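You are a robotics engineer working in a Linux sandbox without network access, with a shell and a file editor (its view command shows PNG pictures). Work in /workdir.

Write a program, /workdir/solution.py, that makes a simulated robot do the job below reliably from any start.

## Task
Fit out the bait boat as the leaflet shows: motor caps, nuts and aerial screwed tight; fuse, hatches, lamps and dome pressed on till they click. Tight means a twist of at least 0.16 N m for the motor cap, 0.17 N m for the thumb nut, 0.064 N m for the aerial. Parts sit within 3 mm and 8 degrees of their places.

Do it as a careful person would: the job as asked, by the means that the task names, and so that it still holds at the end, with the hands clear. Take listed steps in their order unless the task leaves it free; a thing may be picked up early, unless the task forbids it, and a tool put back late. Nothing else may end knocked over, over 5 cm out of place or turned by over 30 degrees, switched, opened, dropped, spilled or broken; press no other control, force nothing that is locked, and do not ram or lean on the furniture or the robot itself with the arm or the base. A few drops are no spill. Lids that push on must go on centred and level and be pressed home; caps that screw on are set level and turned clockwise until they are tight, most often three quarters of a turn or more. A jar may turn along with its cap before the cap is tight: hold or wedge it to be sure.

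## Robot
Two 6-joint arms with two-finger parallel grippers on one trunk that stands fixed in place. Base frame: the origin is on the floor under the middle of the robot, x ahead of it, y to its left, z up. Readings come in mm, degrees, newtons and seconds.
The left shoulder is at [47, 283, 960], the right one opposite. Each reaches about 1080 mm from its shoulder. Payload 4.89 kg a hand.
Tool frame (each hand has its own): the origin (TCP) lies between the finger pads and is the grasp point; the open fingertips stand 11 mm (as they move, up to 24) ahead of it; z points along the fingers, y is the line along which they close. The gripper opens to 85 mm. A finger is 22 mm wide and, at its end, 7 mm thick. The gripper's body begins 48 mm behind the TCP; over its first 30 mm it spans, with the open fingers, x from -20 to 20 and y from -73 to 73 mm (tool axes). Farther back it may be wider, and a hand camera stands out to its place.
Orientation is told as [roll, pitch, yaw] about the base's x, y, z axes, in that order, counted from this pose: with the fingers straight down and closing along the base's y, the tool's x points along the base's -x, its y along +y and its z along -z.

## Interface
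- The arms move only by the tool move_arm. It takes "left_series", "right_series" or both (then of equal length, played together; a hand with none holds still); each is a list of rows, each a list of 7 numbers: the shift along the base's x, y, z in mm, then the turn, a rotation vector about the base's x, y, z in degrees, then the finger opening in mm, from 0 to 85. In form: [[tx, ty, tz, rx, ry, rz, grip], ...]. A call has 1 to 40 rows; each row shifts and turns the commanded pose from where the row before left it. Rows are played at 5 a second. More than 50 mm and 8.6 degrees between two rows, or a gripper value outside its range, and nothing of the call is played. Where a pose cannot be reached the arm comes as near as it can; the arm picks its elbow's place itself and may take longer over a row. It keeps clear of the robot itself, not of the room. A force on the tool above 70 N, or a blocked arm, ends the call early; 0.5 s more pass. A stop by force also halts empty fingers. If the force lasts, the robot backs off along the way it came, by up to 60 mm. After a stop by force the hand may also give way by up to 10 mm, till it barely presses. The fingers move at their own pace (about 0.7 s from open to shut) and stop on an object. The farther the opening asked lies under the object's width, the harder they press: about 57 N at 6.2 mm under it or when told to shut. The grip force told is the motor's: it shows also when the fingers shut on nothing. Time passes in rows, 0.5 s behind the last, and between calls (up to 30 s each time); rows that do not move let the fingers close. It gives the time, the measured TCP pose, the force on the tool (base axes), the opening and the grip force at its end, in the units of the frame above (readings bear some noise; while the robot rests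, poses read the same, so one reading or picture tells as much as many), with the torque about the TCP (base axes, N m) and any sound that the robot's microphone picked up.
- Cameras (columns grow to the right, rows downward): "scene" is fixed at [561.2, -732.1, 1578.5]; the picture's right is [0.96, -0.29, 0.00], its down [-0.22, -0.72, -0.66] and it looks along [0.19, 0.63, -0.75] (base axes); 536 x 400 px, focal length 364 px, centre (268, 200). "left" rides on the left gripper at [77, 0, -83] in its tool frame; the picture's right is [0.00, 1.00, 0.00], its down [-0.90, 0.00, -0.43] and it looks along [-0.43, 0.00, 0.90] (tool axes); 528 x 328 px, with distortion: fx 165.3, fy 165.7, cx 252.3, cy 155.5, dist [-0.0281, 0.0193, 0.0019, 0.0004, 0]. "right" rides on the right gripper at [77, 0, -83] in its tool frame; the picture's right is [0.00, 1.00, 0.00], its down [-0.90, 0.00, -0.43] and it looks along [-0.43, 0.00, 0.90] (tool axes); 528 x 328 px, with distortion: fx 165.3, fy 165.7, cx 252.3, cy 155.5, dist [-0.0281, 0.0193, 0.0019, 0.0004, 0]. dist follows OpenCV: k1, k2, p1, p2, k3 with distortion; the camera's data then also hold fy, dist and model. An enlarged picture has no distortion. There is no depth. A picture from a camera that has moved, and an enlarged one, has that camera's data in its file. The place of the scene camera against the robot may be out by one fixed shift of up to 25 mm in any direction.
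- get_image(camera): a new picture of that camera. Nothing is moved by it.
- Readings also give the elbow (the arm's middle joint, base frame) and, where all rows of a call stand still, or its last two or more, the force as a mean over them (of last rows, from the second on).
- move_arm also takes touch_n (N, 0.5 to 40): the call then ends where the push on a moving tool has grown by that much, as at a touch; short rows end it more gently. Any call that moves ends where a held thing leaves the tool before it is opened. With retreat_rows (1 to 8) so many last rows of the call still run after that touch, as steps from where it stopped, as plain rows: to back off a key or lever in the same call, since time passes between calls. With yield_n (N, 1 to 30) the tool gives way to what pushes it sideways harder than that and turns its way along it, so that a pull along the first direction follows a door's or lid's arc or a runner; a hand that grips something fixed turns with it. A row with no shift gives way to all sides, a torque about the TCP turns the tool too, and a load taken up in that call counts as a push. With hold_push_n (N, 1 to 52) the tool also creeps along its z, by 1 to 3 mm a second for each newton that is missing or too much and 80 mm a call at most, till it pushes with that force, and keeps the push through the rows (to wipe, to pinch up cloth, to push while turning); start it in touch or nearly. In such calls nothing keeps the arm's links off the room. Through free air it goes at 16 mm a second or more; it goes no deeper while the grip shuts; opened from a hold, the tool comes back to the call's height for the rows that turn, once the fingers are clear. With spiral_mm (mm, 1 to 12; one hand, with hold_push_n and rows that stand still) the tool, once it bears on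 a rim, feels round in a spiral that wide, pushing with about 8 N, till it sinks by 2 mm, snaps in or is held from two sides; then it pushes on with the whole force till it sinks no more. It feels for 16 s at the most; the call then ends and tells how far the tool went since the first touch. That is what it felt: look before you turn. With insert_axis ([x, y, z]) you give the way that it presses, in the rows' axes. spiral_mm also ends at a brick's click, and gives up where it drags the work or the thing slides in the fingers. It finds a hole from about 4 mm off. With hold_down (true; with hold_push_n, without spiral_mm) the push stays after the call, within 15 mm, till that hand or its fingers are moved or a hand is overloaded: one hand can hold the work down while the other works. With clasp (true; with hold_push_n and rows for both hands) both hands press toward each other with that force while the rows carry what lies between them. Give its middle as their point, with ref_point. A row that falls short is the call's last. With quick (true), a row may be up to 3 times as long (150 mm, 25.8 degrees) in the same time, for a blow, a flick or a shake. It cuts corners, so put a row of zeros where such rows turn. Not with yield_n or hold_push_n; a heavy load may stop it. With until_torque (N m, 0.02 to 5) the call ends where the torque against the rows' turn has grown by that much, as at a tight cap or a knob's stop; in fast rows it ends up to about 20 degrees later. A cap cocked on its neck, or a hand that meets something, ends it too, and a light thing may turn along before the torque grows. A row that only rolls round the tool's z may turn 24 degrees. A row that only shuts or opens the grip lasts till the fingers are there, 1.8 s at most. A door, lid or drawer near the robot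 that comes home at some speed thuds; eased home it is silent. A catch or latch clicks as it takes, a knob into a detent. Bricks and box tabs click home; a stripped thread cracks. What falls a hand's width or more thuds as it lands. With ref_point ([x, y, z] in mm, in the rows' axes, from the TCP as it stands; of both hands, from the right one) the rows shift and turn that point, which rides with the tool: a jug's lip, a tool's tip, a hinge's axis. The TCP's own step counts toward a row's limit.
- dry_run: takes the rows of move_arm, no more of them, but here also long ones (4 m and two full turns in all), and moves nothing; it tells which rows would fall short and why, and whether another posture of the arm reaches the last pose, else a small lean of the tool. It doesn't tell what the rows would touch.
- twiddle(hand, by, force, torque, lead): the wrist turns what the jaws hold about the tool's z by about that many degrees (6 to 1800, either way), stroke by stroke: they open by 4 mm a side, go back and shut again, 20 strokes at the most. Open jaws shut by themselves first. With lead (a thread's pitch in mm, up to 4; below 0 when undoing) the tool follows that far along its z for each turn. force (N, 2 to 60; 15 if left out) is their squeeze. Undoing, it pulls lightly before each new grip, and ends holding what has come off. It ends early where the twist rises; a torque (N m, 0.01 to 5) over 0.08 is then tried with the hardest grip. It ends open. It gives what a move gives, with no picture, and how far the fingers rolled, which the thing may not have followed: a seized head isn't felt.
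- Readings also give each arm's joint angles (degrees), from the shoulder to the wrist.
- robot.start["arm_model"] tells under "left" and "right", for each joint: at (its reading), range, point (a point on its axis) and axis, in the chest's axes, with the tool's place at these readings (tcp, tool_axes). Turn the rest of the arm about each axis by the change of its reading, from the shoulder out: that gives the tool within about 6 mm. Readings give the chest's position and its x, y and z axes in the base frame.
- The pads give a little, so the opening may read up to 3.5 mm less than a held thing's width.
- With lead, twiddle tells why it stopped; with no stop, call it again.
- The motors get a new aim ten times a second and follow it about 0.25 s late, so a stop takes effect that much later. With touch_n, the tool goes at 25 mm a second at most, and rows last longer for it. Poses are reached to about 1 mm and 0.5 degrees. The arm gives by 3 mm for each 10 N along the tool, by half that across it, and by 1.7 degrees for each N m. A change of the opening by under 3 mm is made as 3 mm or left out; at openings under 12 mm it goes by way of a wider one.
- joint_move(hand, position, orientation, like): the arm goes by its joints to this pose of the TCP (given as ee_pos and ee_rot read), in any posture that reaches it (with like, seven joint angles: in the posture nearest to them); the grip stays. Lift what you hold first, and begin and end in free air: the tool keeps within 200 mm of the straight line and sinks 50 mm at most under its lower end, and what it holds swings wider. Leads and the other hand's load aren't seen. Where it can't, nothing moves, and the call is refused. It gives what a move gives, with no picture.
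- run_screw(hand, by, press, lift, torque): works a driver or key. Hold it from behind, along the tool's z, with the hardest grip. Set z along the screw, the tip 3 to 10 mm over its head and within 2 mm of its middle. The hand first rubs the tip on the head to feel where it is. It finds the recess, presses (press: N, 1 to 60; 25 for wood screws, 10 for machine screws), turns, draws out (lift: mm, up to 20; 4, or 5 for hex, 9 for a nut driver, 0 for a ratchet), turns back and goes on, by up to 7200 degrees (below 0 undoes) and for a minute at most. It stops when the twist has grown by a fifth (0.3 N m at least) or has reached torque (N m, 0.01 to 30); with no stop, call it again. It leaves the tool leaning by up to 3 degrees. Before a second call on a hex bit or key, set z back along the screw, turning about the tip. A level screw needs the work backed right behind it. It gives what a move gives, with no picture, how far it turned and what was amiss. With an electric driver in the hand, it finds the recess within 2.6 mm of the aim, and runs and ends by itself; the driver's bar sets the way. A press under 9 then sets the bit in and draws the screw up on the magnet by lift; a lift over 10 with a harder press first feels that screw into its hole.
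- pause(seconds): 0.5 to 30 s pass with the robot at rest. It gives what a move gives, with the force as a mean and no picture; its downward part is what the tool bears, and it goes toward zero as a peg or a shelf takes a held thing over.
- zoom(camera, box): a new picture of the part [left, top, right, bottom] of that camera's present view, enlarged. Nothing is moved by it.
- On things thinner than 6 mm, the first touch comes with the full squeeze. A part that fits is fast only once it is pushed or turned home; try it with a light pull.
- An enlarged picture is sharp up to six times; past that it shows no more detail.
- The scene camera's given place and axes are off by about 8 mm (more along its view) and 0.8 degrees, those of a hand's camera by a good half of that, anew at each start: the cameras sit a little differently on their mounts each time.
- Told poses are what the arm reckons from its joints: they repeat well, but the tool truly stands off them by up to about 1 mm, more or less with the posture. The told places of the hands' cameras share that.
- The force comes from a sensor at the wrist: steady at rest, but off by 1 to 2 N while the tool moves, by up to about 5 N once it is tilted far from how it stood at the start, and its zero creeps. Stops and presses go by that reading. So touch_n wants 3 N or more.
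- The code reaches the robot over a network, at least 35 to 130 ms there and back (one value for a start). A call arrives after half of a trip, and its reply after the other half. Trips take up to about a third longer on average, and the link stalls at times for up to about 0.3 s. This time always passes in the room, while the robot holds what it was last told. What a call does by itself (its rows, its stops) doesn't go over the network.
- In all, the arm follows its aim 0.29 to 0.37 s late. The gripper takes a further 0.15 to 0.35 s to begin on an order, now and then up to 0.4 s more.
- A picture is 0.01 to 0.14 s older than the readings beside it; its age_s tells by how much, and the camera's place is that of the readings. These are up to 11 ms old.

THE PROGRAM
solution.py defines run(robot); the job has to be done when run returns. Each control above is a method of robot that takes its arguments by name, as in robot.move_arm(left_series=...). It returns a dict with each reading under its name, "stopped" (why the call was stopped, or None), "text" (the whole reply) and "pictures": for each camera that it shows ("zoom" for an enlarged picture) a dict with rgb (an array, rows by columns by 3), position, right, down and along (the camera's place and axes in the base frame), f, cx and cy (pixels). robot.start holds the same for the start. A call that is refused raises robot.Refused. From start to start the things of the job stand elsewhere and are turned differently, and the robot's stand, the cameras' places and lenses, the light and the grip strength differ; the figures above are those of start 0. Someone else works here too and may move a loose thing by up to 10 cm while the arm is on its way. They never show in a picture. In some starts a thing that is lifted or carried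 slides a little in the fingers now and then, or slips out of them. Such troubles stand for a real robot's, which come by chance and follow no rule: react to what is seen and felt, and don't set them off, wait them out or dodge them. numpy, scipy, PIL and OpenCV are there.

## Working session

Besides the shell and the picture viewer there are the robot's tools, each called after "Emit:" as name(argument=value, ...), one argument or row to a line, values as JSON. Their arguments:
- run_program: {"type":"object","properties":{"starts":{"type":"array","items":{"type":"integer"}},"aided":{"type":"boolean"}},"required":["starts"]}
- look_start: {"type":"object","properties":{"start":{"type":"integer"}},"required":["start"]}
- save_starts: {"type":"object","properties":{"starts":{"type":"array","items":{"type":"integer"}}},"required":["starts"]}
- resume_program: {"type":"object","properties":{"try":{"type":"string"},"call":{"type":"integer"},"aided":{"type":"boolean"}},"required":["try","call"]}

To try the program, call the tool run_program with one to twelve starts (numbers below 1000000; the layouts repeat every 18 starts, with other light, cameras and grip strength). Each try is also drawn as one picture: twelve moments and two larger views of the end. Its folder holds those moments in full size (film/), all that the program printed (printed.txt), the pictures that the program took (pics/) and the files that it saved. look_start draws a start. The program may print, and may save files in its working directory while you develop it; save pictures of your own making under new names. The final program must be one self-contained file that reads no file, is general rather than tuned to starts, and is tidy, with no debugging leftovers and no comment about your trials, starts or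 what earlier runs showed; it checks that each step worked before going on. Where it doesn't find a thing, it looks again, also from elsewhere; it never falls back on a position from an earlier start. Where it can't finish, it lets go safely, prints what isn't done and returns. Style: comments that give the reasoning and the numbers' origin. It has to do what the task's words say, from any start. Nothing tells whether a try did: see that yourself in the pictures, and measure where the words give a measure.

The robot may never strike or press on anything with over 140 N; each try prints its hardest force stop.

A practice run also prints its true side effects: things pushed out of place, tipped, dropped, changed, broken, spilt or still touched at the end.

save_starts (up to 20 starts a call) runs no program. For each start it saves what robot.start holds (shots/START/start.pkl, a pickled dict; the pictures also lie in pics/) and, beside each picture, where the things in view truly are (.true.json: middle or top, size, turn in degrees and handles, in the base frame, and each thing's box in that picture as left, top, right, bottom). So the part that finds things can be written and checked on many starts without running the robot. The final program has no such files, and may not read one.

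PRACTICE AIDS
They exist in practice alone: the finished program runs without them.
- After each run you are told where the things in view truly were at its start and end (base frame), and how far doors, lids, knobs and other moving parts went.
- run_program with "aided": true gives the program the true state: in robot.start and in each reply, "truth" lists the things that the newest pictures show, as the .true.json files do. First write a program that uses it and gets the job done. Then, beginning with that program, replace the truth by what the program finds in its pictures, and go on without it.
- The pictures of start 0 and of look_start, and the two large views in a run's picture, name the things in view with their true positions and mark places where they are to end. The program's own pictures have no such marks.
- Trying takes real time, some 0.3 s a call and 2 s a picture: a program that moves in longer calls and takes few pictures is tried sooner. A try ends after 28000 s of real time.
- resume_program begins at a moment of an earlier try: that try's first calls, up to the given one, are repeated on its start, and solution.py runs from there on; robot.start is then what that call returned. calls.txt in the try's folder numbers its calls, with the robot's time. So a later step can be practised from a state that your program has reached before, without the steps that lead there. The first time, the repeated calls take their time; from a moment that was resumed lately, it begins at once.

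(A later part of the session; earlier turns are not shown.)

```bash
cd /workdir; cat src/e_plan.py
```

```text
# ----------------------------------------------------------------------------------------------
# Planning: where the hand has room, how to take a part, and by which way it gets to its seat.
# ----------------------------------------------------------------------------------------------
class Relief:
    """The height of whatever stands on the bench, on a 2 mm grid."""

    CELL = 2.0

    def __init__(self, bench, but=None):
        self.level, self.shunned = bench.level, bench.shunned
        self.corner = bench.hull.pose[:2, 3] - [600, 900]
        self.height = np.full((600, 900), bench.level, np.float32)
        for thing in bench.things:
            for solid in thing.kind.solids:
                if thing is not but and not solid.flat:
                    self.add(solid, thing.pose)
        # The same with everything 2, 4 and 10 mm wider: for the fingers, the rest of the hand, and travel.
        self.near, self.mid, self.wide = (cv2.dilate(self.height, cv2.getStructuringElement(cv2.MORPH_ELLIPSE, (n, n)))
                                          for n in (3, 5, 11))

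    def cells(self, points):
        cells = np.round((points[..., :2] - self.corner) / self.CELL).astype(int)
        return np.moveaxis(np.clip(cells, 0, np.array(self.height.shape) - 1), -1, 0)

    def add(self, solid, T):
        i, j = self.cells(apply(T, solid.points))
        window = np.s_[i.min():i.max() + 1, j.min():j.max() + 1]
        spots = np.moveaxis(np.mgrid[window], 0, -1) * self.CELL + self.corner
        planes = solid.planes @ inv(T)
        rise = np.where(np.abs(planes[:, 2]) < 1e-3, 1e-3, planes[:, 2])
        z = -(spots @ planes[:, :2].T + planes[:, 3]) / rise
        top, bottom = z[..., rise > 0].min(-1), z[..., rise < 0].max(-1)
        self.height[window] = np.maximum(self.height[window], np.where(top >= bottom, top, 0))

    def gap(self, points, heights):
        """The least height of the points over the relief, for each set of points."""
        i, j = self.cells(points)
        return (points[..., 2] - heights[i, j]).min(-1)

    def arm_gap(self, hand, tools):
        """The same for the wrist's and forearm's joints, as balls of 58 mm."""
        ball = 58 * np.array([unit(d) for d in itertools.product((-1, 0, 1), (-1, 0, 1), (-1, 0)) if any(d)])
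        return self.gap((Posture(hand, tools).joints[:, :, None] + ball).reshape(len(tools), -1, 3), self.wide)

    def room(self, hand, tools, opening):
        """By how much the hand could sink from these poses; fingers may come nearer to things than the rest."""
        fingers, rest = hand_points(round(min(opening, 85)))
        return np.minimum.reduce([self.gap(carried(tools, fingers), self.near) - 0.4,
                                  self.gap(carried(tools, rest), self.mid) - 2,
                                  self.arm_gap(hand, tools) - 10])

    def headroom(self, hand, tools, points):
        """The room for travel, which stays 60 mm over the bench in case something was moved there unseen."""
        spots = carried(tools, points)
        return min(self.gap(spots, self.wide).min(), spots[..., 2].min() - self.level - 60,
                   self.arm_gap(hand, tools).min() - 10)

    def ease(self, hand, tools, width, stroke=0):
        """What it costs to hold that width at each tool pose and turn it by a stroke; infinite if it can't be."""
        cost = np.full(len(tools), np.inf)
        posture = Posture(hand, tools)
        can = posture.reaches(6)
        strokes = [(turn, width + 9) for turn in range(0, stroke + 1, 15) if stroke]
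        for turn, opening in [(0, width + 5), (0, width), *strokes]:
            if can.any():
                turned = tools[can] @ rz(turn)
                can[can] = Posture(hand, turned).easy & (self.room(hand, turned, opening) >= 0)
        if can.any():
            leaning = np.degrees(np.arccos(np.clip(-tools[can, 2, 2], -1, 1)))
            cost[can] = ((leaning / 25) ** 2 + leaning / 30 + np.maximum(30 - posture.spare[can], 0) / 20
                         + np.maximum(np.abs(posture.roll[can]) - 120, 0) / 100
                         + sum(price * (self.room(hand, tools[can], width + extra) < 0)
                               for extra, price in ((9, 3), (16, 0.7), (26, 0.3)))
                         + 0.7 * (self.gap(carried(tools[can], hand_points(round(width))[1]), self.wide) < 8))
        for name, T in self.shunned:
            same_way = (tools[:, :3, :3] * T[:3, :3]).sum((1, 2)) > 1 + 2 * np.cos(np.radians(20))
            cost += 4 * ((name == hand) & same_way & (np.linalg.norm(tools[:, :2, 3] - T[:2, 3], axis=1) < 50))
        return cost

    def widest(self, hand, tool, width, extras):
        """The first of these openings beyond the width for which the fingers have room at the pose, or None."""
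        return next((width + extra for extra in extras if self.room(hand, tool[None], width + extra)[0] >= -1), None)


Bite = collections.namedtuple("Bite", "tool width cost")  # the tool's pose in the part's frame
Move = collections.namedtuple("Move", "cost hand bite pick target to_seat")  # pick: the tool's pose; target: the part's


def footing(kind, T):
    """For a part that rests at T: its upward direction, and the lowest level that the pads may reach along it."""
    up = T[2, :3].round(3)
    return tuple(up), round((kind.points @ up).min() + 1.5, 1)


def seat_footing(kind):
    return (0, 0, 1), kind.floor


@functools.lru_cache(None)
def bites(kind, *footings):
    """The ways to take the part that suit all these footings: within 60 degrees of straight down, and as
    deep as they allow."""
    found = []
    ups = np.array([up for up, _ in footings], float)
    for (axis, middle, size), angle in itertools.product(kind.pinches, range(0, 360, 15)):
        closing, width = np.eye(3)[axis], size[axis]
        along = pose(turn=angle * closing)[:3, :3] @ np.eye(3)[axis - 1]
        across = np.cross(closing, along)
        if np.abs(ups @ closing).max() > 0.15 or (ups @ along).max() > -0.45:
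            continue
        offsets = np.arange(-40, 40.1, 0.5) + across @ middle
        tips = offsets[:, None] * across + (closing @ middle) * closing
        # The part may enter 34 mm between the pads; a thin rod goes on between the links.
        within = np.abs(kind.skin @ across - offsets[:, None]) < 21
        depths = np.where(within, kind.skin @ along, np.inf).min(1) + (34 if width > 12 else 74)
        for up, (_, floor) in zip(ups, footings):
            corner = 11 * abs(across @ up) + (width / 2 + 7) * abs(closing @ up)
            depths = np.minimum(depths, (tips @ up - corner - floor) / -(along @ up))
        steps = [[0] if k == axis else (np.arange(round(size[k])) + 0.5) - round(size[k]) / 2 for k in range(3)]
        face = np.array(list(itertools.product(*steps))) + middle  # one point to the square millimetre
        behind = depths[:, None] - face @ along
        # A pad is 22 by 37 mm, but it holds only with what lies 1.5 mm inside its rounded rim.
        under = (np.abs(face @ across - offsets[:, None]) < 9.5) & (behind > 1.5) & (behind < 35.5)
        area = under.sum(1)
        centres = under @ face / np.maximum(area, 1)[:, None]
        lever = np.linalg.norm(np.cross(centres - middle, ups[-1]), axis=1)
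        hold = np.minimum(np.sqrt(area), 16) - 0.3 * lever - 0.05 * np.abs(centres @ across - offsets)
        k = hold.argmax()
        if np.sqrt(area[k]) > 3.5:
            tool = pose(tips[k] + (depths[k] - fingertip(width)) * along)
            tool[:3, :3] = np.c_[across, closing, along]
            found += [Bite(tool @ rz(turn), width, 0.4 * max(10 - hold[k], 0)) for turn in (0, 180)]
    return found


@functools.lru_cache(None)
def rough_bites(kind, rest_footing):
    """Grips from all sides, leaning any way and off the middle, for a part that lies too close to something
    or too far off.  The pads aren't square to it, so they only serve to move it to a better spot."""
    up, floor = np.array(rest_footing[0]), rest_footing[1]
    flat = np.linalg.svd([up])[2]
    level = pose()
    level[:3, :3] = np.c_[flat[1], np.cross(unit(up), flat[1]), unit(up)]
    middle = np.array(kind.pinches[0][1])
    leans = [UPRIGHT] + [rz(a) @ ry(by) @ rz(-a) for by in (10, 20, 28, 36) for a in range(0, 360, 30)]
    found = []
    for leaning, turn, offset in itertools.product(leans, range(0, 360, 15), (0, -7, 7)):
        tool = shifted(level @ leaning @ rz(turn) @ FINGERS_DOWN, middle)
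        x, y, z = apply(inv(tool), kind.skin).T
        between = y[(np.abs(x - offset) < 21) & (z < 8)]
        width = np.ceil(np.ptp(between) / 3) * 3
        # The tips go 4 mm past the middle; where the floor forbids that, they must at least come level with it.
        tool = tool @ pose((offset, (between.min() + between.max()) / 2, 4 - fingertip(min(width, 85))))
        tips = apply(tool, [(x, y, fingertip(min(width, 85))) for x in (-11, 11) for y in (-width / 2 - 7, width / 2 + 7)])
        short = max(floor - 0.5 - (tips @ up).min(), 0) / -(tool[:3, 2] @ up)
        if width < 72 and short < 4.5:
            tool = tool @ pose((0, 0, -short))
            askew = min(abs(width - size[axis]) for axis, _, size in kind.pinches)
            found.append(Bite(tool, width, 5 + askew / 3 + abs(offset) / 7 + short / 2 + 8 * abs(tool[:3, 1] @ up)))
    return found


class Planner:
    """Chooses the hand and the grip that take one thing to its seat."""

    def __init__(self, bench, thing, seat):
        self.bench, self.thing, self.kind = bench, thing, thing.kind
        self.relief = Relief(bench, but=thing)
        self.seats = bench.hull.pose @ seat @ self.kind.spins

    def alike(self, T):
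        """A round part that stands on an end can be taken from any side."""
        return T @ self.kind.spins if self.kind.is_round and abs(T[2, 2]) > 0.9 else T[None]

    def at_seat(self, hand, bite):
        """The cost of each turn of the seat.  The camera should be inboard, where it sees much of the hull."""
        tools = self.seats @ bite.tool
        upright = bite.tool[2, 2] < -0.99
        cost = self.relief.ease(hand, tools, bite.width, 60 if self.kind.tight and upright else 0)
        eyes = (tools @ CAMERA_IN_TOOL)[:, :2, 3]
        return (cost + np.linalg.norm(eyes - self.bench.hull.pose[:2, 3], axis=1) / 300
                + (2 if self.kind.tight and not upright else 0))

    def pickings(self, hand, target_footing):
        """Each bite with which the hand can take the thing, with its cost and the tool's pose."""
        for bite in bites(self.kind, footing(self.kind, self.thing.pose), target_footing):
            tools = self.alike(self.thing.pose) @ bite.tool
            cost = self.relief.ease(hand, tools, bite.width) + bite.cost
            if np.isfinite(cost.min()):
                yield bite, cost.min(), tools[cost.argmin()]

    def rough_pickings(self, hand):
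        """The same for the few easiest of the rough bites."""
        found = []
        choice = sorted(rough_bites(self.kind, footing(self.kind, self.thing.pose)), key=lambda bite: bite.width)
        for width, group in itertools.groupby(choice, lambda bite: bite.width):
            group = list(group)
            tools = self.thing.pose @ np.array([bite.tool for bite in group])
            cost = self.relief.ease(hand, tools, width) + [bite.cost for bite in group]
            found += [(group[k], cost[k], tools[k]) for k in np.argsort(cost)[:3] if np.isfinite(cost[k])]
        return sorted(found, key=lambda picking: picking[1])[:5]

    def direct(self, hand):
        for bite, cost, pick in self.pickings(hand, seat_footing(self.kind)):
            seat_cost = self.at_seat(hand, bite)
            if np.isfinite(seat_cost.min()):
                yield Move(cost + seat_cost.min(), hand, bite, pick, self.seats[seat_cost.argmin()], True)

    def free_poses(self, rest):
        """Poses (spots, turns) on the bench and which are free.  All that lies between things is bench."""
        hull = self.bench.hull.pose[:2, 3]
        edges = ConvexHull(self.bench.extent).equations
        spots = [hull + (x, y) for x in (-190, -165, -140, -90, -30, 30, 90, 150) for y in range(-420, 421, 35)]
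        poses = np.array([[self.kind.resting(rest, spot, self.bench.level, turn) for turn in range(0, 360, 30)]
                          for spot in spots])
        lying = apply(poses[0, 0], self.kind.skin)
        margin = np.vstack([lying * (1, 1, 0) + (dx, dy, self.bench.level) for dx, dy in
                            ((10, 0), (-10, 0), (0, 10), (0, -10))])[::3]
        points = carried(poses.reshape(-1, 4, 4), apply(inv(poses[0, 0]), margin))
        free = ((self.relief.gap(points, self.relief.mid) > -1)
                & ((points[..., :2] @ edges[:, :2].T + edges[:, 2]).max((1, 2)) < 8)).reshape(poses.shape[:2])
        return poses[free.any(1)], free[free.any(1)]

    def by_bench(self, rest, rough=False):
        """The best move to a spot on the bench from which either hand can take the part on to its seat."""
        poses, free = self.free_poses(rest)
        if not free.any():
            return
        lying, rest_footing = poses[free], footing(self.kind, rest)
        onward = np.full(len(lying), np.inf)
        for hand, bite in itertools.product(SIDE, bites(self.kind, rest_footing, seat_footing(self.kind))):
            seat_cost = self.at_seat(hand, bite).min() + bite.cost
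            if seat_cost < onward.max():
                onward = np.minimum(onward, self.relief.ease(hand, lying @ bite.tool, bite.width) + seat_cost)
        cost = np.full(free.shape, np.inf)
        cost[free] = onward
        if len(self.alike(rest)) > 1:
            cost[:] = cost.min(1, keepdims=True)
        # With no way on from anywhere, a spot near the seat is at least a step toward it.
        onward = np.minimum(cost[free], 30) + np.linalg.norm(lying[:, :3, 3] - self.seats[0, :3, 3], axis=1) / 500
        for hand in SIDE:
            for bite, pick_cost, pick in self.rough_pickings(hand) if rough else self.pickings(hand, rest_footing):
                cost = pick_cost + self.relief.ease(hand, lying @ bite.tool, bite.width) + onward + 3
                if np.isfinite(cost.min()):
                    yield Move(cost.min(), hand, bite, pick, lying[cost.argmin()], False)

    def best(self, at_work):
        """The easiest move, or None.  It is a little easier to go on with the hand that is at work."""
        def rating(move):
            return move.cost + (move.hand != at_work)

        moves = [move for hand in SIDE for move in self.direct(hand)]
        for rest in self.kind.rests:
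            if abs(rest[2, 2] + 1) > 0.1 and min(map(rating, moves), default=np.inf) > 17:
                moves += self.by_bench(rest)
        if min(map(rating, moves), default=np.inf) > 22:
            as_it_lies = self.thing.pose.copy()
            as_it_lies[:3, 3] = 0
            moves += self.by_bench(as_it_lies, rough=True)
        return min(moves, key=rating, default=None)


def screw_grip(bench, thing, at_work):
    """The upright grip on a part on its thread that allows the longest stroke: (cost, hand, tool, width, stroke)."""
    relief, kind = Relief(bench, but=thing), thing.kind
    bite = min(bites(kind, seat_footing(kind)), key=lambda bite: bite.tool[2, 2])
    tools = thing.pose @ kind.spins @ bite.tool
    grips = []
    for hand, stroke in itertools.product(SIDE, range(30, 166, 15)):
        cost = relief.ease(hand, tools, bite.width, stroke) + 600 / stroke + 2 * (hand != at_work)
        grips.append((cost.min(), hand, tools[cost.argmin()], bite.width, stroke))
    return min(grips, key=first)


def pressing_pose(bench, hand, point, other_point=None):
    """The cost and the pose of shut fingers on a point, upright if the arm is long enough, and with the
    camera turned away from the point where the other hand presses."""
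    leans = [UPRIGHT] + [rz(a) @ ry(by) @ rz(-a) for by in (8, 16, 24) for a in range(0, 360, 45)]
    tools = np.array([pose(point) @ leaning @ rz(turn) @ FINGERS_DOWN @ pose((0, 0, -fingertip(0)))
                      for leaning in leans for turn in range(0, 360, 30)])
    cost = Relief(bench).ease(hand, shifted(tools, 8 * UP), 0)
    if other_point is not None:
        cost += tools[:, :3, 0] @ unit(other_point - point) / 4
    return cost.min(), tools[cost.argmin()]


def viewpoint(hand, target, distance, yaw, slant=5, lowest=0):
    """A tool pose in reach, no lower than that, from which the camera has the target ahead of the fingers."""
    wishes = list(itertools.product(range(-180, 180, 15), range(-30, 36, 5)))
    tools = []
    for turn, tilt in wishes:
        axes = rz(yaw + turn) @ ry(9.5 - tilt) @ FINGERS_DOWN
        sight = (axes @ ry(-9.5))[:3, 2]  # through the middle of the picture's part above the fingers
        tools.append(shifted(axes, target - distance * sight - (axes @ CAMERA_IN_TOOL)[:3, 3]))
    tools = np.array(tools)
    cost = np.array([abs(turn) / 40 + ((tilt - slant) / 12) ** 2 for turn, tilt in wishes])
    cost[~Posture(hand, tools).reaches(8) | (tools[:, 2, 3] < lowest)] = np.inf
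    return tools[cost.argmin()] if np.isfinite(cost.min()) else None
```

```bash
cd /workdir; cat src/f_hand.py; cat src/g_work.py
```

```text
# ----------------------------------------------------------------------------------------------
# One arm with its gripper and camera.
# ----------------------------------------------------------------------------------------------
FOCAL, CENTRE, FRAME = 165.0, np.array([252.0, 155.0]), np.array([528, 328])  # of the hand cameras
AHEAD = (102, 0, 402, 186)  # the part of their view that the fingers leave free
AT_PADS = (150, 140, 370, 277)
WIDE = (52, 0, 452, 248)


class Trouble(Exception):
    """A step went wrong; it is begun again from a new look."""


class Impasse(Exception):
    """The job can't go on."""


class Hand:
    def __init__(self, robot, name):
        self.robot, self.name = robot, name
        self.reply = robot.start
        self.aim = self.pose  # the commanded pose, which rows count from
        self.asked = min(self.opening, 85.0)
        self.mount = np.eye(4)  # from the told pose of the camera to its true one
        self.wood = None
        self.load, self.width = None, None  # the kind in the fingers, and their opening
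        self.taken, self.held = None, None  # its pose in the tool's frame as it was taken, and as last seen
        self.clicked = False
        self.park = pose(PARK * (1, SIDE[name], 1)) @ FINGERS_DOWN

    def reading(self, name):
        return np.array(self.reply[f"{self.name}_{name}"], float)

    @property
    def pose(self):
        roll, pitch, yaw = self.reading("ee_rot")
        return pose(self.reading("ee_pos")) @ rz(yaw) @ ry(pitch) @ rx(roll) @ FINGERS_DOWN

    @property
    def opening(self):
        return float(self.reading("grip_width"))

    @property
    def points(self):
        load = [apply(self.held, self.load.skin)] if self.load else []
        return np.vstack([*hand_points(round(self.opening)), *load])

    def height_over(self, tool):
        return self.pose[2, 3] - tool[2, 3]

    def call(self, control, **arguments):
        try:
            return getattr(self.robot, control)(**arguments)
        except self.robot.Refused as refusal:
            raise Trouble(f"{control} was refused ({refusal})") from refusal

    def act(self, control, **arguments):
        self.reply = reply = self.call(control, **arguments)
        self.remarks = [ln for ln in reply["text"].splitlines() if not ln.startswith(("time", "left_", "right_", "chest", "left joints", "right joints"))]  #D
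        dev_clock(reply)  #D
        sounds = " ".join(line for line in reply["text"].splitlines() if line.startswith("heard"))
        if sounds: note("   ", sounds)  #D
        self.clicked |= "snap" in sounds or "click" in sounds

    def check_load(self):
        if self.load and ("left the tool" in (self.reply["stopped"] or "") or self.opening < self.width - 4.5):
            name, self.load = self.load.name, None
            raise Trouble(f"the {name} slipped out of the fingers")

    def play(self, poses, grips=None, **options):
        """Go through these poses.  Returns whether the last one was reached."""
        for k in range(0, len(poses), 40):
            part = list(poses[k:k + 40])
            rows = [[*map(float, B[:3, 3] - A[:3, 3]), *map(float, turn_between(A, B)), float(grip)]
                    for A, B, grip in zip([self.aim] + part, part, grips or [self.asked] * 40)]
            self.act("move_arm", **{self.name + "_series": rows}, **options)
            cut_short = bool(self.reply["stopped"]) or "out of reach" in self.reply["text"]
            # A stop or a push leaves the commanded pose elsewhere; count from where the tool is.
            astray = np.linalg.norm((self.pose - part[-1])[:3, 3]) > 2
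            self.aim = self.pose if cut_short or astray or "hold_push_n" in options else part[-1]
            self.check_load()
            if cut_short:
                return False
        return True

    def line(self, A, B, stride=45.0, swing=8.0):
        """Poses from A to B, at most stride mm and swing degrees apart."""
        rolls = Posture(self.name, np.array([A, B])).roll
        turn = abs(rolls[1] - rolls[0]) + np.degrees(np.arccos(min(A[:3, 2] @ B[:3, 2], 1)))
        steps = int(max(np.linalg.norm(B[:3, 3] - A[:3, 3]) / stride, turn / swing)) + 1
        for more in range(60):
            poses = list(drawn_in(self.name, blend(self.name, A, B, steps + more)))
            if all(np.linalg.norm(turn_between(P, Q)) < 1.05 * swing and np.linalg.norm((Q - P)[:3, 3]) < stride + 4.5
                   for P, Q in zip([A] + poses, poses)):
                break
        return poses

    def go(self, goal, stride=42.0, **options):
        return self.play(self.line(self.aim, goal, stride), **options)

    def rise(self, by):
        return self.go(shifted(self.aim, by * UP))

    def feel_down(self, goal, start, end, touch):
        """Come down the vertical through the goal, from start to end mm over it, till a touch.

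        The arm keeps its small offset from the commanded pose on such a way, so counting from
        the measured pose takes that offset out.  Returns whether it touched.
        """
        self.aim = self.pose
        heights = np.linspace(start, end, int((start - end) / 3.5) + 2)
        way = self.line(self.aim, shifted(goal, start * UP), 5) + [shifted(goal, z * UP) for z in heights[1:]]
        return not self.play(way, touch_n=touch)

    def push(self, force, **options):
        """Press straight down with that force.  The arm gives twice as much along the tool as across it,
        so a leaning tool is driven partly along itself."""
        along = self.pose[:3, 2]
        axis = unit(along * -along[2] - UP)
        self.play([self.aim] * 6, hold_push_n=force, insert_axis=list(map(float, axis)), **options)

    def press_till_click(self, forces):
        """Press harder and harder till there is a click, then ease off gently."""
        for force in forces:
            if not self.clicked:
                self.push(force)
                note("pushed", force, self.pose[:3, 3], self.reading("force"), self.reply["stopped"])  #D
        self.push(2)
        note("eased", self.pose[:3, 3], self.reading("force"))  #D

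    @staticmethod
    def rolls(start, by):
        """Rows that only roll round the tool's z, which may be 24 degrees long."""
        steps = int(abs(by) / 23) + 1
        return [start @ rz(by * k / steps) for k in range(1, steps + 1)]

    def rolled_from(self, start):
        return heading((inv(start) @ self.aim)[:3, 0])

    def roll_back(self, start, width, shut):
        """Open by 4 mm a side and roll back to the start.  If asked, shut there with about 25 N and bear
        down with 2 N, so that the thread's first turn catches."""
        angle = self.rolled_from(start)
        way = [self.aim, start @ rz(angle), *self.rolls(start @ rz(angle), -angle)]
        grips = [width + 8] * len(way) + [width - 2] * 2 * shut
        self.asked = grips[-1]
        if not self.play(way + [start, shifted(start, -0.7 * UP)] * shut, grips):
            raise Trouble("the fingers met something between two strokes")

    def tighten(self, stroke, torque, lead):
        """A slow stroke on what stands between the open fingers.  Returns whether the twist rose to the torque."""
        self.act("twiddle", hand=self.name, by=stroke, force=25, torque=torque, lead=lead)
        self.aim, self.asked = self.pose, min(self.opening, 85.0)
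        note("twiddle", self.pose[:3, 3], self.reading("force"), self.reading("torque"), self.remarks)  #D
        return "rose to the torque" in (self.reply["stopped"] or "")

    def grip(self, opening):
        self.asked = float(np.clip(opening, 0, 85))
        self.play([self.aim])

    def box_round(self, points, margin=14):
        """The part of the camera's view that holds these points."""
        seen = apply(inv(self.pose @ CAMERA_IN_TOOL @ self.mount), points)
        pixels = CENTRE + FOCAL * seen[:, :2] / np.maximum(seen[:, 2:], 20)
        size = FRAME * np.clip(((np.ptp(pixels, axis=0) + 2 * margin) / FRAME).max(), 1 / 6, 0.8)
        corner = np.clip((pixels.min(0) + pixels.max(0) - size) / 2, 0, FRAME - size)
        return (*corner, *(corner + size))

    def picture(self, box):
        reply = self.call("zoom", camera=self.name, box=[int(round(b)) for b in box])
        self.truth = reply.get("truth")  #D
        data = reply["pictures"]["zoom"]
        view = View(data["rgb"].astype(np.float32), None, data["f"], np.array([data["cx"], data["cy"]]) - 0.5)
        view.told = pose(data["position"])
        view.told[:3, :3] = Rotation.from_matrix(np.c_[data["right"], data["down"], data["along"]]).as_matrix()
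        view.tool, view.opening = self.pose, round(self.opening, 1)
        wood = wood_colour(view.rgb)
        view.wood = self.wood = self.wood if wood is None else wood
        self.place_camera(view)
        keep(self, view)  #D
        return view

    def place_camera(self, view):
        view.camera = view.told @ self.mount
        tool = inv(view.camera) @ view.tool
        view.in_the_way = [(fingers_as_seen(view.opening), tool)]
        if self.load:
            view.in_the_way.append((self.load.solids, tool @ self.held))


# ----------------------------------------------------------------------------------------------
# Getting about and looking.  One arm works at a time; the other waits beside the robot.
# ----------------------------------------------------------------------------------------------
FIRST_LOOK = np.array([760.0, 0.0, 830.0])  # straight ahead, a deck's height over a usual bench
# Views for the left hand, mirrored for the right: (target from the hull's middle, distance, yaw, slant).
# The hull is seen from three sides, which tells the camera's errors from the hull's own place.
HULL_VIEWS = [((0, 0, 0), 360, -80, 20), ((0, 0, 0), 360, -165, -10), ((0, 0, 0), 360, 70, 15)]
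BENCH_VIEWS = [((-110, 330, -DECK_HEIGHT), 410, 0, 5), ((150, 330, -DECK_HEIGHT), 410, -165, 5)]


class Lookout:
    def __init__(self, robot):
        self.hands = {name: Hand(robot, name) for name in SIDE}
        self.hand = self.hands["left"]
        self.bench = Bench(pose(FIRST_LOOK))
        self.carried = None
        self.goal = self.hand.aim  # of the last travel
        self.sought = list(KIT)  # the kinds that no search has failed to find yet
        self.lowest = FIRST_LOOK[2] + 200  # over the leaflet's stand, while its place is unknown

    def use(self, name):
        if name != self.hand.name:
            self.travel(self.hand.park)
            self.hand = self.hands[name]
        return self.hand

    def raised(self, goal, relief, room=12):
        """The goal, raised till the hand has that much room under it."""
        hand = self.hand
        for _ in range(5):
            short = room - relief.headroom(hand.name, goal[None], hand.points)
            if short <= 0:
                break
            goal = drawn_in(hand.name, shifted(goal, (short + 1) * UP)[None])[0]
        return goal

    def travel(self, goal):
        """Straight up, across at the lowest height that clears everything, and straight down."""
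        hand, relief, points = self.hand, Relief(self.bench, but=self.carried), self.hand.points
        ends, self.goal = (hand.aim, goal), goal
        for height in max(T[2, 3] for T in ends) + np.arange(0, 400, 15):
            up, over = drawn_in(hand.name, np.array([shifted(T, (height - T[2, 3]) * UP) for T in ends]))
            if relief.headroom(hand.name, np.array([up] + hand.line(up, over, 15, 4)), points) > 10:
                break
        else:
            raise Trouble("there is no free way for the arm")
        way = []
        for A, B in ((hand.aim, up), (up, over), (over, goal)):
            if np.abs(B - A).max() > 0.01:
                way += hand.line(A, B) + [B]  # a row at rest, lest the lagging arm cut the corner
        if not hand.play(way):
            raise Trouble(f"the arm was stopped on its way ({hand.reply['stopped']})")

    def view(self, target, distance, yaw, slant):
        """A picture of the target from about there, or None if that is out of reach."""
        tool = viewpoint(self.hand.name, target, distance, yaw, slant, self.lowest)
        if tool is not None:
            self.travel(self.raised(tool, Relief(self.bench)))
            view = self.hand.picture(AHEAD)
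            return view if view.wood is not None else None

    def views(self, wishes):
        side = SIDE[self.hand.name]
        taken = [self.view(self.bench.hull.pose[:3, 3] + (x, side * y, z), distance, side * yaw, slant)
                 for (x, y, z), distance, yaw, slant in wishes]
        return [view for view in taken if view]

    def find_hull(self):
        for name, x, y in [("left", 0, 0), ("left", 0, 300), ("right", 0, -300), ("right", 100, 0)]:
            self.use(name)
            view = self.view(FIRST_LOOK + (x, y, 0), 380, -80 * SIDE[name], 15)
            score, T = guess_hull(view, FIRST_LOOK + (x, y, 0), FIRST_LOOK[2]) if view else (0, None)
            note("hull guess", round(score, 2), T if T is None else T[:3, 3])  #D
            if score > 0.4:
                self.bench.move_hull(T)
                return view
        raise Trouble("the hull is nowhere to be seen")

    def calibrate(self, views, pads):
        """Find how the camera really sits on the hand, together with the hull's pose."""
        hand, hull = self.hand, self.bench.hull.pose

        def scene(x):
            mount, T = pose(x[:3], x[3:6]), hull @ pose(x[6:9], (0, 0, x[9]))
            return [(view, HULL.solids, inv(view.told @ mount) @ T, ()) for view in views]

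        def with_pads(x):
            tool = inv(pads.told @ pose(x[:3], x[3:6])) @ pads.tool
            return scene(x) + [(pads, fingers_as_seen(pads.opening), tool, ())]

        spread = np.array([5, 5, 8, 0.7, 0.7, 0.7, 8, 8, 2, 4])  # the mount's tolerances, then the guess's
        chance, best, share = np.random.default_rng(0), np.zeros(10), 0
        for attempt in range(12):
            x, good = fit(scene, spread, best + chance.normal(0, 0.7 * spread) * (attempt > 0),
                          (14, 10, 7, 5, 3, 2, 2))
            if good > share:
                best, share = x, good
            if share > 0.88:
                break
        if share < 0.7:
            raise Trouble("the hull's outline doesn't fit the pictures")
        x, _ = fit(with_pads, spread, best, (6, 4, 3, 2, 2))
        note("calibrated", hand.name, attempt, round(share, 2), best, x)  #D
        hand.mount = pose(x[:3], x[3:6])
        self.bench.move_hull(hull @ pose(x[6:9], (0, 0, x[9])))
        self.bench.level = self.bench.hull.pose[2, 3] - DECK_HEIGHT
        for view in views:
            hand.place_camera(view)

    def survey(self):
        for self.hand in reversed(self.hands.values()):
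            self.hand.rise(max(self.lowest + 40 - self.hand.aim[2, 3], 0))
            if self.hand.name != "left":
                self.travel(self.hand.park)
        self.find_hull()
        bench, views = self.bench, []
< truncated lines 309-440 >
...f not bench.hull_seen:
            view = self.find_hull()
            bench.locate_hull([view], (10, 10, 1, 0.3, 0.3, 3))
            bench.review(view)
        home = shifted(bench.hull.pose @ seat, thing.kind.proud * UP) if fell else None
        if fell and np.linalg.norm(near[:2] - home[:2, 3]) < 60:  # it may have fallen onto its seat
            views = [view for yaw in (-90, 0) if (view := self.view(home[:3, 3], 240, yaw * SIDE[hand.name], 15))]
            T, share = bench.settle(views, thing.kind, home, (2, 2, 3, 4, 4, 0 if thing.kind.is_round else 3))
            note("on its seat?", (T - home)[:3, 3], round(share, 2))  #D
            if share > 0.75:
                bench.things.append(Thing(thing.kind, shifted(home, (T - home)[:3, 3])))
        self.look_for(self.sought, near, fallen=True)

    def come_down(self, tool, width, thing):
        """Lower the open fingers round the thing, as wide as there is room for, ready to stop at a touch."""
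        hand = self.hand
        opening = Relief(self.bench, but=thing).widest(hand.name, tool, width, (24, 16, 9, 5))
        if opening is None:
            raise Trouble("the fingers have no room there")
        hand.grip(opening)
        over = self.raised(tool, Relief(self.bench))
        self.travel(over)
        hand.feel_down(tool, over[2, 3] - tool[2, 3], 0, 6)
        if hand.height_over(tool) > 3:
            raise Trouble("the fingers met something on their way down")
        hand.aim = hand.pose
        hand.play([tool])
        note("came down", (hand.pose - tool)[:3, 3], opening, hand.reading("force"), hand.reply["stopped"])  #D

    def pick(self, thing, move, seat):
        """Take the thing.  Returns False if it stands on the seat and withstands a light pull."""
        hand, before = self.use(move.hand), thing.pose
        self.bench.review(self.look_at(thing, move.pick), thing)
        if thing not in self.bench.things:
            raise Trouble("it isn't where it was seen")
        note("seen", thing.middle, (thing.pose - before)[:3, 3], turn_between(before, thing.pose)[2].round(1))  #D
        self.come_down(thing.pose @ inv(before) @ move.pick, move.bite.width, thing)
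        hand.grip(0)
        note("gripped", hand.opening, "for", move.bite.width, hand.reading("force"))  #D
        if not -4.5 < hand.opening - move.bite.width < 2.5 + 3 * (move.bite.cost >= 5):
            hand.grip(max(hand.opening, move.bite.width) + 9)
            raise Trouble("the fingers didn't close on it as they should")
        self.carried = thing
        hand.load, hand.width = thing.kind, hand.opening
        # The pads square and centre it, but along them it stays where it lay.
        missed = (inv(hand.pose) @ thing.pose - inv(move.bite.tool))[:3, 3]
        hand.taken = hand.held = shifted(inv(move.bite.tool), missed * (1, 0, 1))
        if (thing.kind.clicks or thing.kind.tight) and self.is_at(thing, seat, 8):
            if not hand.go(shifted(hand.aim, 12 * UP), 3, touch_n=8):
                hand.push(2)
                self.release()
                return False
        return True

    def gauge_load(self, views):
        """Measure how the part lies in the fingers.  Mostly it is where it was taken, but it may have slid
        along the pads or turned between them."""
        hand = self.hand
        middle = apply(hand.taken, hand.load.middle)

        def scene(x):
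            held = nudged(hand.taken, middle, x)
            return [(view, hand.load.solids, inv(view.camera) @ view.tool @ held, view.in_the_way[:1]) for view in views]

        best, share = None, -1
        for spread in [(0.7, 0.6, 0.7, 0.4, 0.7, 0.4), (3, 0.6, 4, 1, 5, 1), (9, 0.6, 7, 1, 12, 1)]:
            x, good = seek(scene, spread)
            note("load", x, round(good, 2))  #D
            if good > share + 0.09:
                best, share = x, max(good, 0.5)
            if share > 0.82:
                break
        hand.held = nudged(hand.taken, middle, best)
        for view in views:
            hand.place_camera(view)

    def look_at_load(self, target):
        """A wide picture, and a close one of the load's end near the camera with the place where it is to go."""
        hand = self.hand
        ahead = apply(hand.held, hand.load.points)[:, 0]
        near_end = hand.load.points[ahead > ahead.max() - 110]
        box = hand.box_round(np.vstack([apply(hand.pose @ hand.held, near_end), apply(target, near_end)]), 25)
        views = [hand.picture(WIDE), hand.picture(box)]
        self.gauge_load(views)
        return views

    def carry_over(self, target, clear):
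        """Bring the load over the target pose, that far above the highest thing that it has to pass."""
        hand, relief = self.hand, Relief(self.bench, but=self.carried)
        entry = max(-relief.gap(apply(target, hand.load.skin), relief.mid), 0)
        self.travel(drawn_in(hand.name, shifted(target @ inv(hand.held), (entry + clear) * UP)[None])[0])
        return entry

    def set_down(self, target):
        hand, thing = self.hand, self.carried
        entry = self.carry_over(target, 30)
        self.look_at_load(target)
        goal = target @ inv(hand.held)
        hand.feel_down(goal, entry + 15, -6, 5)
        note("set down", (hand.pose - goal)[:3, 3], hand.reply["stopped"])  #D
        thing.pose = target
        self.release()

    def release(self):
        hand = self.hand
        opening = Relief(self.bench, but=self.carried).widest(hand.name, shifted(hand.pose, 3 * UP), hand.width, [9])
        hand.load = self.carried = None
        hand.grip(opening or hand.width + 5)
        hand.rise(45)

    def place(self, thing, seat):
        """Put the load on its seat, which is given in the hull's frame, and press on it if it clicks."""
        hand, bench, kind = self.hand, self.bench, thing.kind
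        # Caught on a post or a coaming it stands 2.5 mm too high at least; on a well's rim, far more.
        highest = kind.proud + 2.5 if kind.proud else 6
        for attempt in range(3):
            entry = self.carry_over(bench.hull.pose @ seat, 22)
            if not bench.locate_hull(self.look_at_load(bench.hull.pose @ seat)):  # the hand may hide the deck
                self.locate_hull(self.views(HULL_VIEWS[:1]))
                self.carry_over(bench.hull.pose @ seat, 22)
            goal = bench.hull.pose @ seat @ inv(hand.held)
            hand.go(shifted(goal, (entry + 8) * UP), 8)
            hand.clicked = False
            hand.feel_down(goal, entry + 6, -8, 9)
            note("touched", (hand.pose - goal)[:3, 3], turn_between(goal, hand.pose), "entry", round(entry, 1),  #D
                 hand.reading("force"), bool(hand.reply["stopped"]))  #D
            if hand.height_over(goal) > kind.proud + 1.5:  # a push lets it slide off a chamfer
                hand.push(14)
                note("nudged", (hand.pose - goal)[:3, 3], hand.reading("force"))  #D
                if attempt and hand.height_over(goal) > highest:  # a last resort, as it may drag the hull
                    hand.push(12, spiral_mm=3)
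                    note("spiral", (hand.pose - goal)[:3, 3], hand.remarks)  #D
                hand.push(2)
            if -6 < hand.height_over(goal) <= highest:
                break
        else:
            if self.dropped and hand.height_over(goal) > 12:  # then it must have landed the other way up
                over = pose(kind.middle) @ UPSIDE_DOWN @ pose(-kind.middle)
                thing.pose, hand.taken, hand.held = thing.pose @ over, hand.taken @ over, hand.held @ over
            raise Trouble("it doesn't go onto its seat")
        if kind.clicks and seat[0, 3] < TIPPING:  # a leaning hand also pushes sideways, and would shift the hull
            hand.press_till_click([16] if lean(-goal[:3, 2]) > 20 else [18, 34, 50])
        thing.seat, thing.pose = seat, bench.hull.pose @ seat
        thing.fast, thing.turned = kind.clicks and hand.clicked, 0.0
        self.release()

    def inspect(self, thing, proud):
        """See that the part stands on its seat, that far over its home.  In doubt, look from a second side
        too, and at last feel for its top."""
        hand, bench, kind = self.hand, self.bench, thing.kind
        views = []
        for turn in (0, 100):
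            roll = Posture(hand.name, hand.aim[None]).roll[0]
            views.append(self.look_at(thing, hand.aim @ rz(np.copysign(turn, roll))))
            self.locate_hull(views)
            home = shifted(bench.hull.pose @ thing.seat, proud * UP)
            T, share = bench.settle(views, kind, home, (1.5, 1.5, 2, 2, 2, 0 if kind.is_round else 1.5), thing)
            off = apply(T, kind.middle) - apply(home, kind.middle)
            note("on seat", kind.name, off, turn_between(home, T), round(share, 2))  #D
            if share > 0.55 and np.hypot(*off[:2]) < 2.8 and off[2] < 2.5 and np.linalg.norm(turn_between(home, T)) < 6:
                return
        height = self.touch_down(self.best_press(apply(home, kind.top)))
        self.hand.rise(30)
        if abs(height) > 2.2:
            thing.seat, thing.pose, thing.fast = None, T, False
            if share < 0.55:
                bench.forget(thing)
            raise Trouble("it doesn't sit on its seat as it should")

    def fasten(self, thing):
        kind = thing.kind
        if thing.fast:
            return
        self.inspect(thing, max(kind.proud - kind.lead * thing.turned / 360, 0))
        if kind.clicks:
            thing.fast = self.press_on_top(thing)
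        elif kind.tight:
            thing.fast = self.screw(thing)
        else:
            return
        if not thing.fast:
            thing.seat = None
            raise Trouble("it doesn't click" if kind.clicks else "it doesn't come tight")

    def best_press(self, point):
        """Take the hand that reaches the point best.  Returns its pose with the shut fingers on the point."""
        choices = {name: pressing_pose(self.bench, name, point) for name in SIDE}
        hand = self.use(min(SIDE, key=lambda name: choices[name][0] + (name != self.hand.name)))
        return choices[hand.name][1]

    def touch_down(self, tool):
        """Come down with shut fingers.  Returns how far over the tool pose they touched."""
        hand = self.hand
        hand.grip(0)
        over = self.raised(tool, Relief(self.bench), 20)
        self.travel(over)
        hand.feel_down(tool, over[2, 3] - tool[2, 3], -8, 5)
        note("touch down", hand.name, (hand.pose - tool)[:3, 3], round(lean(-tool[:3, 2])), hand.reading("force"))  #D
        return hand.height_over(tool)

    def press_at(self, tool):
        hand = self.hand
        hand.clicked = False
        if abs(self.touch_down(tool)) < 6:
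            hand.press_till_click([20, 32, 44, 52, 52])
        hand.rise(30)
        return hand.clicked

    def press_on_top(self, thing):
        """Press the part home with shut fingers; at the bow, the other hand holds the stern down meanwhile.
        Returns whether it clicked."""
        bench = self.bench
        top, stern = apply(thing.pose, thing.kind.top) + thing.kind.proud * UP, apply(bench.hull.pose, STERN)
        if thing.seat[0, 3] < TIPPING:
            return self.press_at(self.best_press(top))
        holder, presser = (self.hands[name] for name in sorted(SIDE, key=lambda name: SIDE[name] * (top - stern)[1]))
        press = pressing_pose(bench, presser.name, top, stern)[1]
        if self.hand is presser:
            self.travel(self.raised(press, Relief(bench), 40))
        try:
            self.hand = holder
            if abs(self.touch_down(pressing_pose(bench, holder.name, stern, top)[1])) < 6:
                holder.push(30, hold_down=True)
            note("holding", holder.pose[:3, 3], holder.reading("force"))  #D
            self.hand = presser
            return self.press_at(press)
        finally:
            self.hand = holder
            if holder.reading("force")[2] > 10:
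                holder.push(2)
            holder.rise(30)
            self.use(presser.name)

    def screw(self, thing):
        """Run the part down in quick strokes, then tighten it slowly.  Returns whether it came tight."""
        kind, bench = thing.kind, self.bench
        cost, name, tool, width, stroke = screw_grip(bench, thing, self.hand.name)
        note("screw grip", name, stroke, round(cost, 1), heading(tool[:3, 1]).round())  #D
        if not np.isfinite(cost):
            raise Trouble("no hand has room to turn it")
        if name != self.hand.name:
            before = bench.hull.pose
            self.use(name)
            self.locate_hull([self.look_at(thing, tool)])
            tool = bench.hull.pose @ inv(before) @ tool
        hand, thread = self.hand, 360 * kind.proud / kind.lead
        self.come_down(tool, width, thing)
        unloaded, tight = hand.reading("force"), False
        for _ in range(int((1.5 * thread + 720) / stroke)):
            hand.roll_back(tool, width, shut=True)
            f0, t0 = hand.reading("force") - unloaded, hand.reading("torque")  #D
            if abs(hand.opening - width) > 3:
                raise Trouble("the fingers didn't close on it as they should")
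            free = hand.play(hand.rolls(hand.aim, stroke), until_torque=0.03 + 0.4 * kind.tight)
            thing.turned += hand.rolled_from(tool)
            note("stroke", round(thing.turned), hand.opening, (hand.pose - tool)[:3, 3], f0, hand.reading("force") - unloaded, t0[2], hand.reading("torque"), hand.remarks)  #D
            # A side force shows that the tool is off the thread's axis; the arm gives 0.15 mm for each newton.
            tool = shifted(tool, (hand.reading("force") - unloaded) * (0.1, 0.1, 0))
            if not free or thing.turned > 1.1 * thread:
                hand.roll_back(tool, width, shut=False)
                tight = hand.tighten(min(stroke, 60), 1.7 * kind.tight, kind.lead)
                if tight:
                    break
        hand.grip(width + 9)
        hand.rise(45)
        if tight and thing.turned < 0.6 * thread:
            self.inspect(thing, -0.5)
        return tight

    def withdraw(self):
        """Set down what is still held on whatever is under it, and take the hand clear."""
        hand = self.hand
        with contextlib.suppress(Trouble):
            if hand.load:
                hand.feel_down(hand.pose, 0, -300, 5)
                self.release()
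        with contextlib.suppress(Trouble):
            self.travel(hand.park)


def run(robot):
    fitter = Fitter(robot)
    left = list(STEPS)
    left = dev_steps(robot, left)  #D
    try:
        fitter.survey()
        note("survey", [(thing.kind.name, thing.middle.round().tolist()) for thing in fitter.bench.things])  #D
        while left:
            fitter.fit_part(*left[0])
            left.pop(0)
    except (Trouble, Impasse) as reason:
        print(f"Stopped: {reason}.  Not fitted: {', '.join(kind.name for kind, _ in left)}.")
    fitter.withdraw()
```

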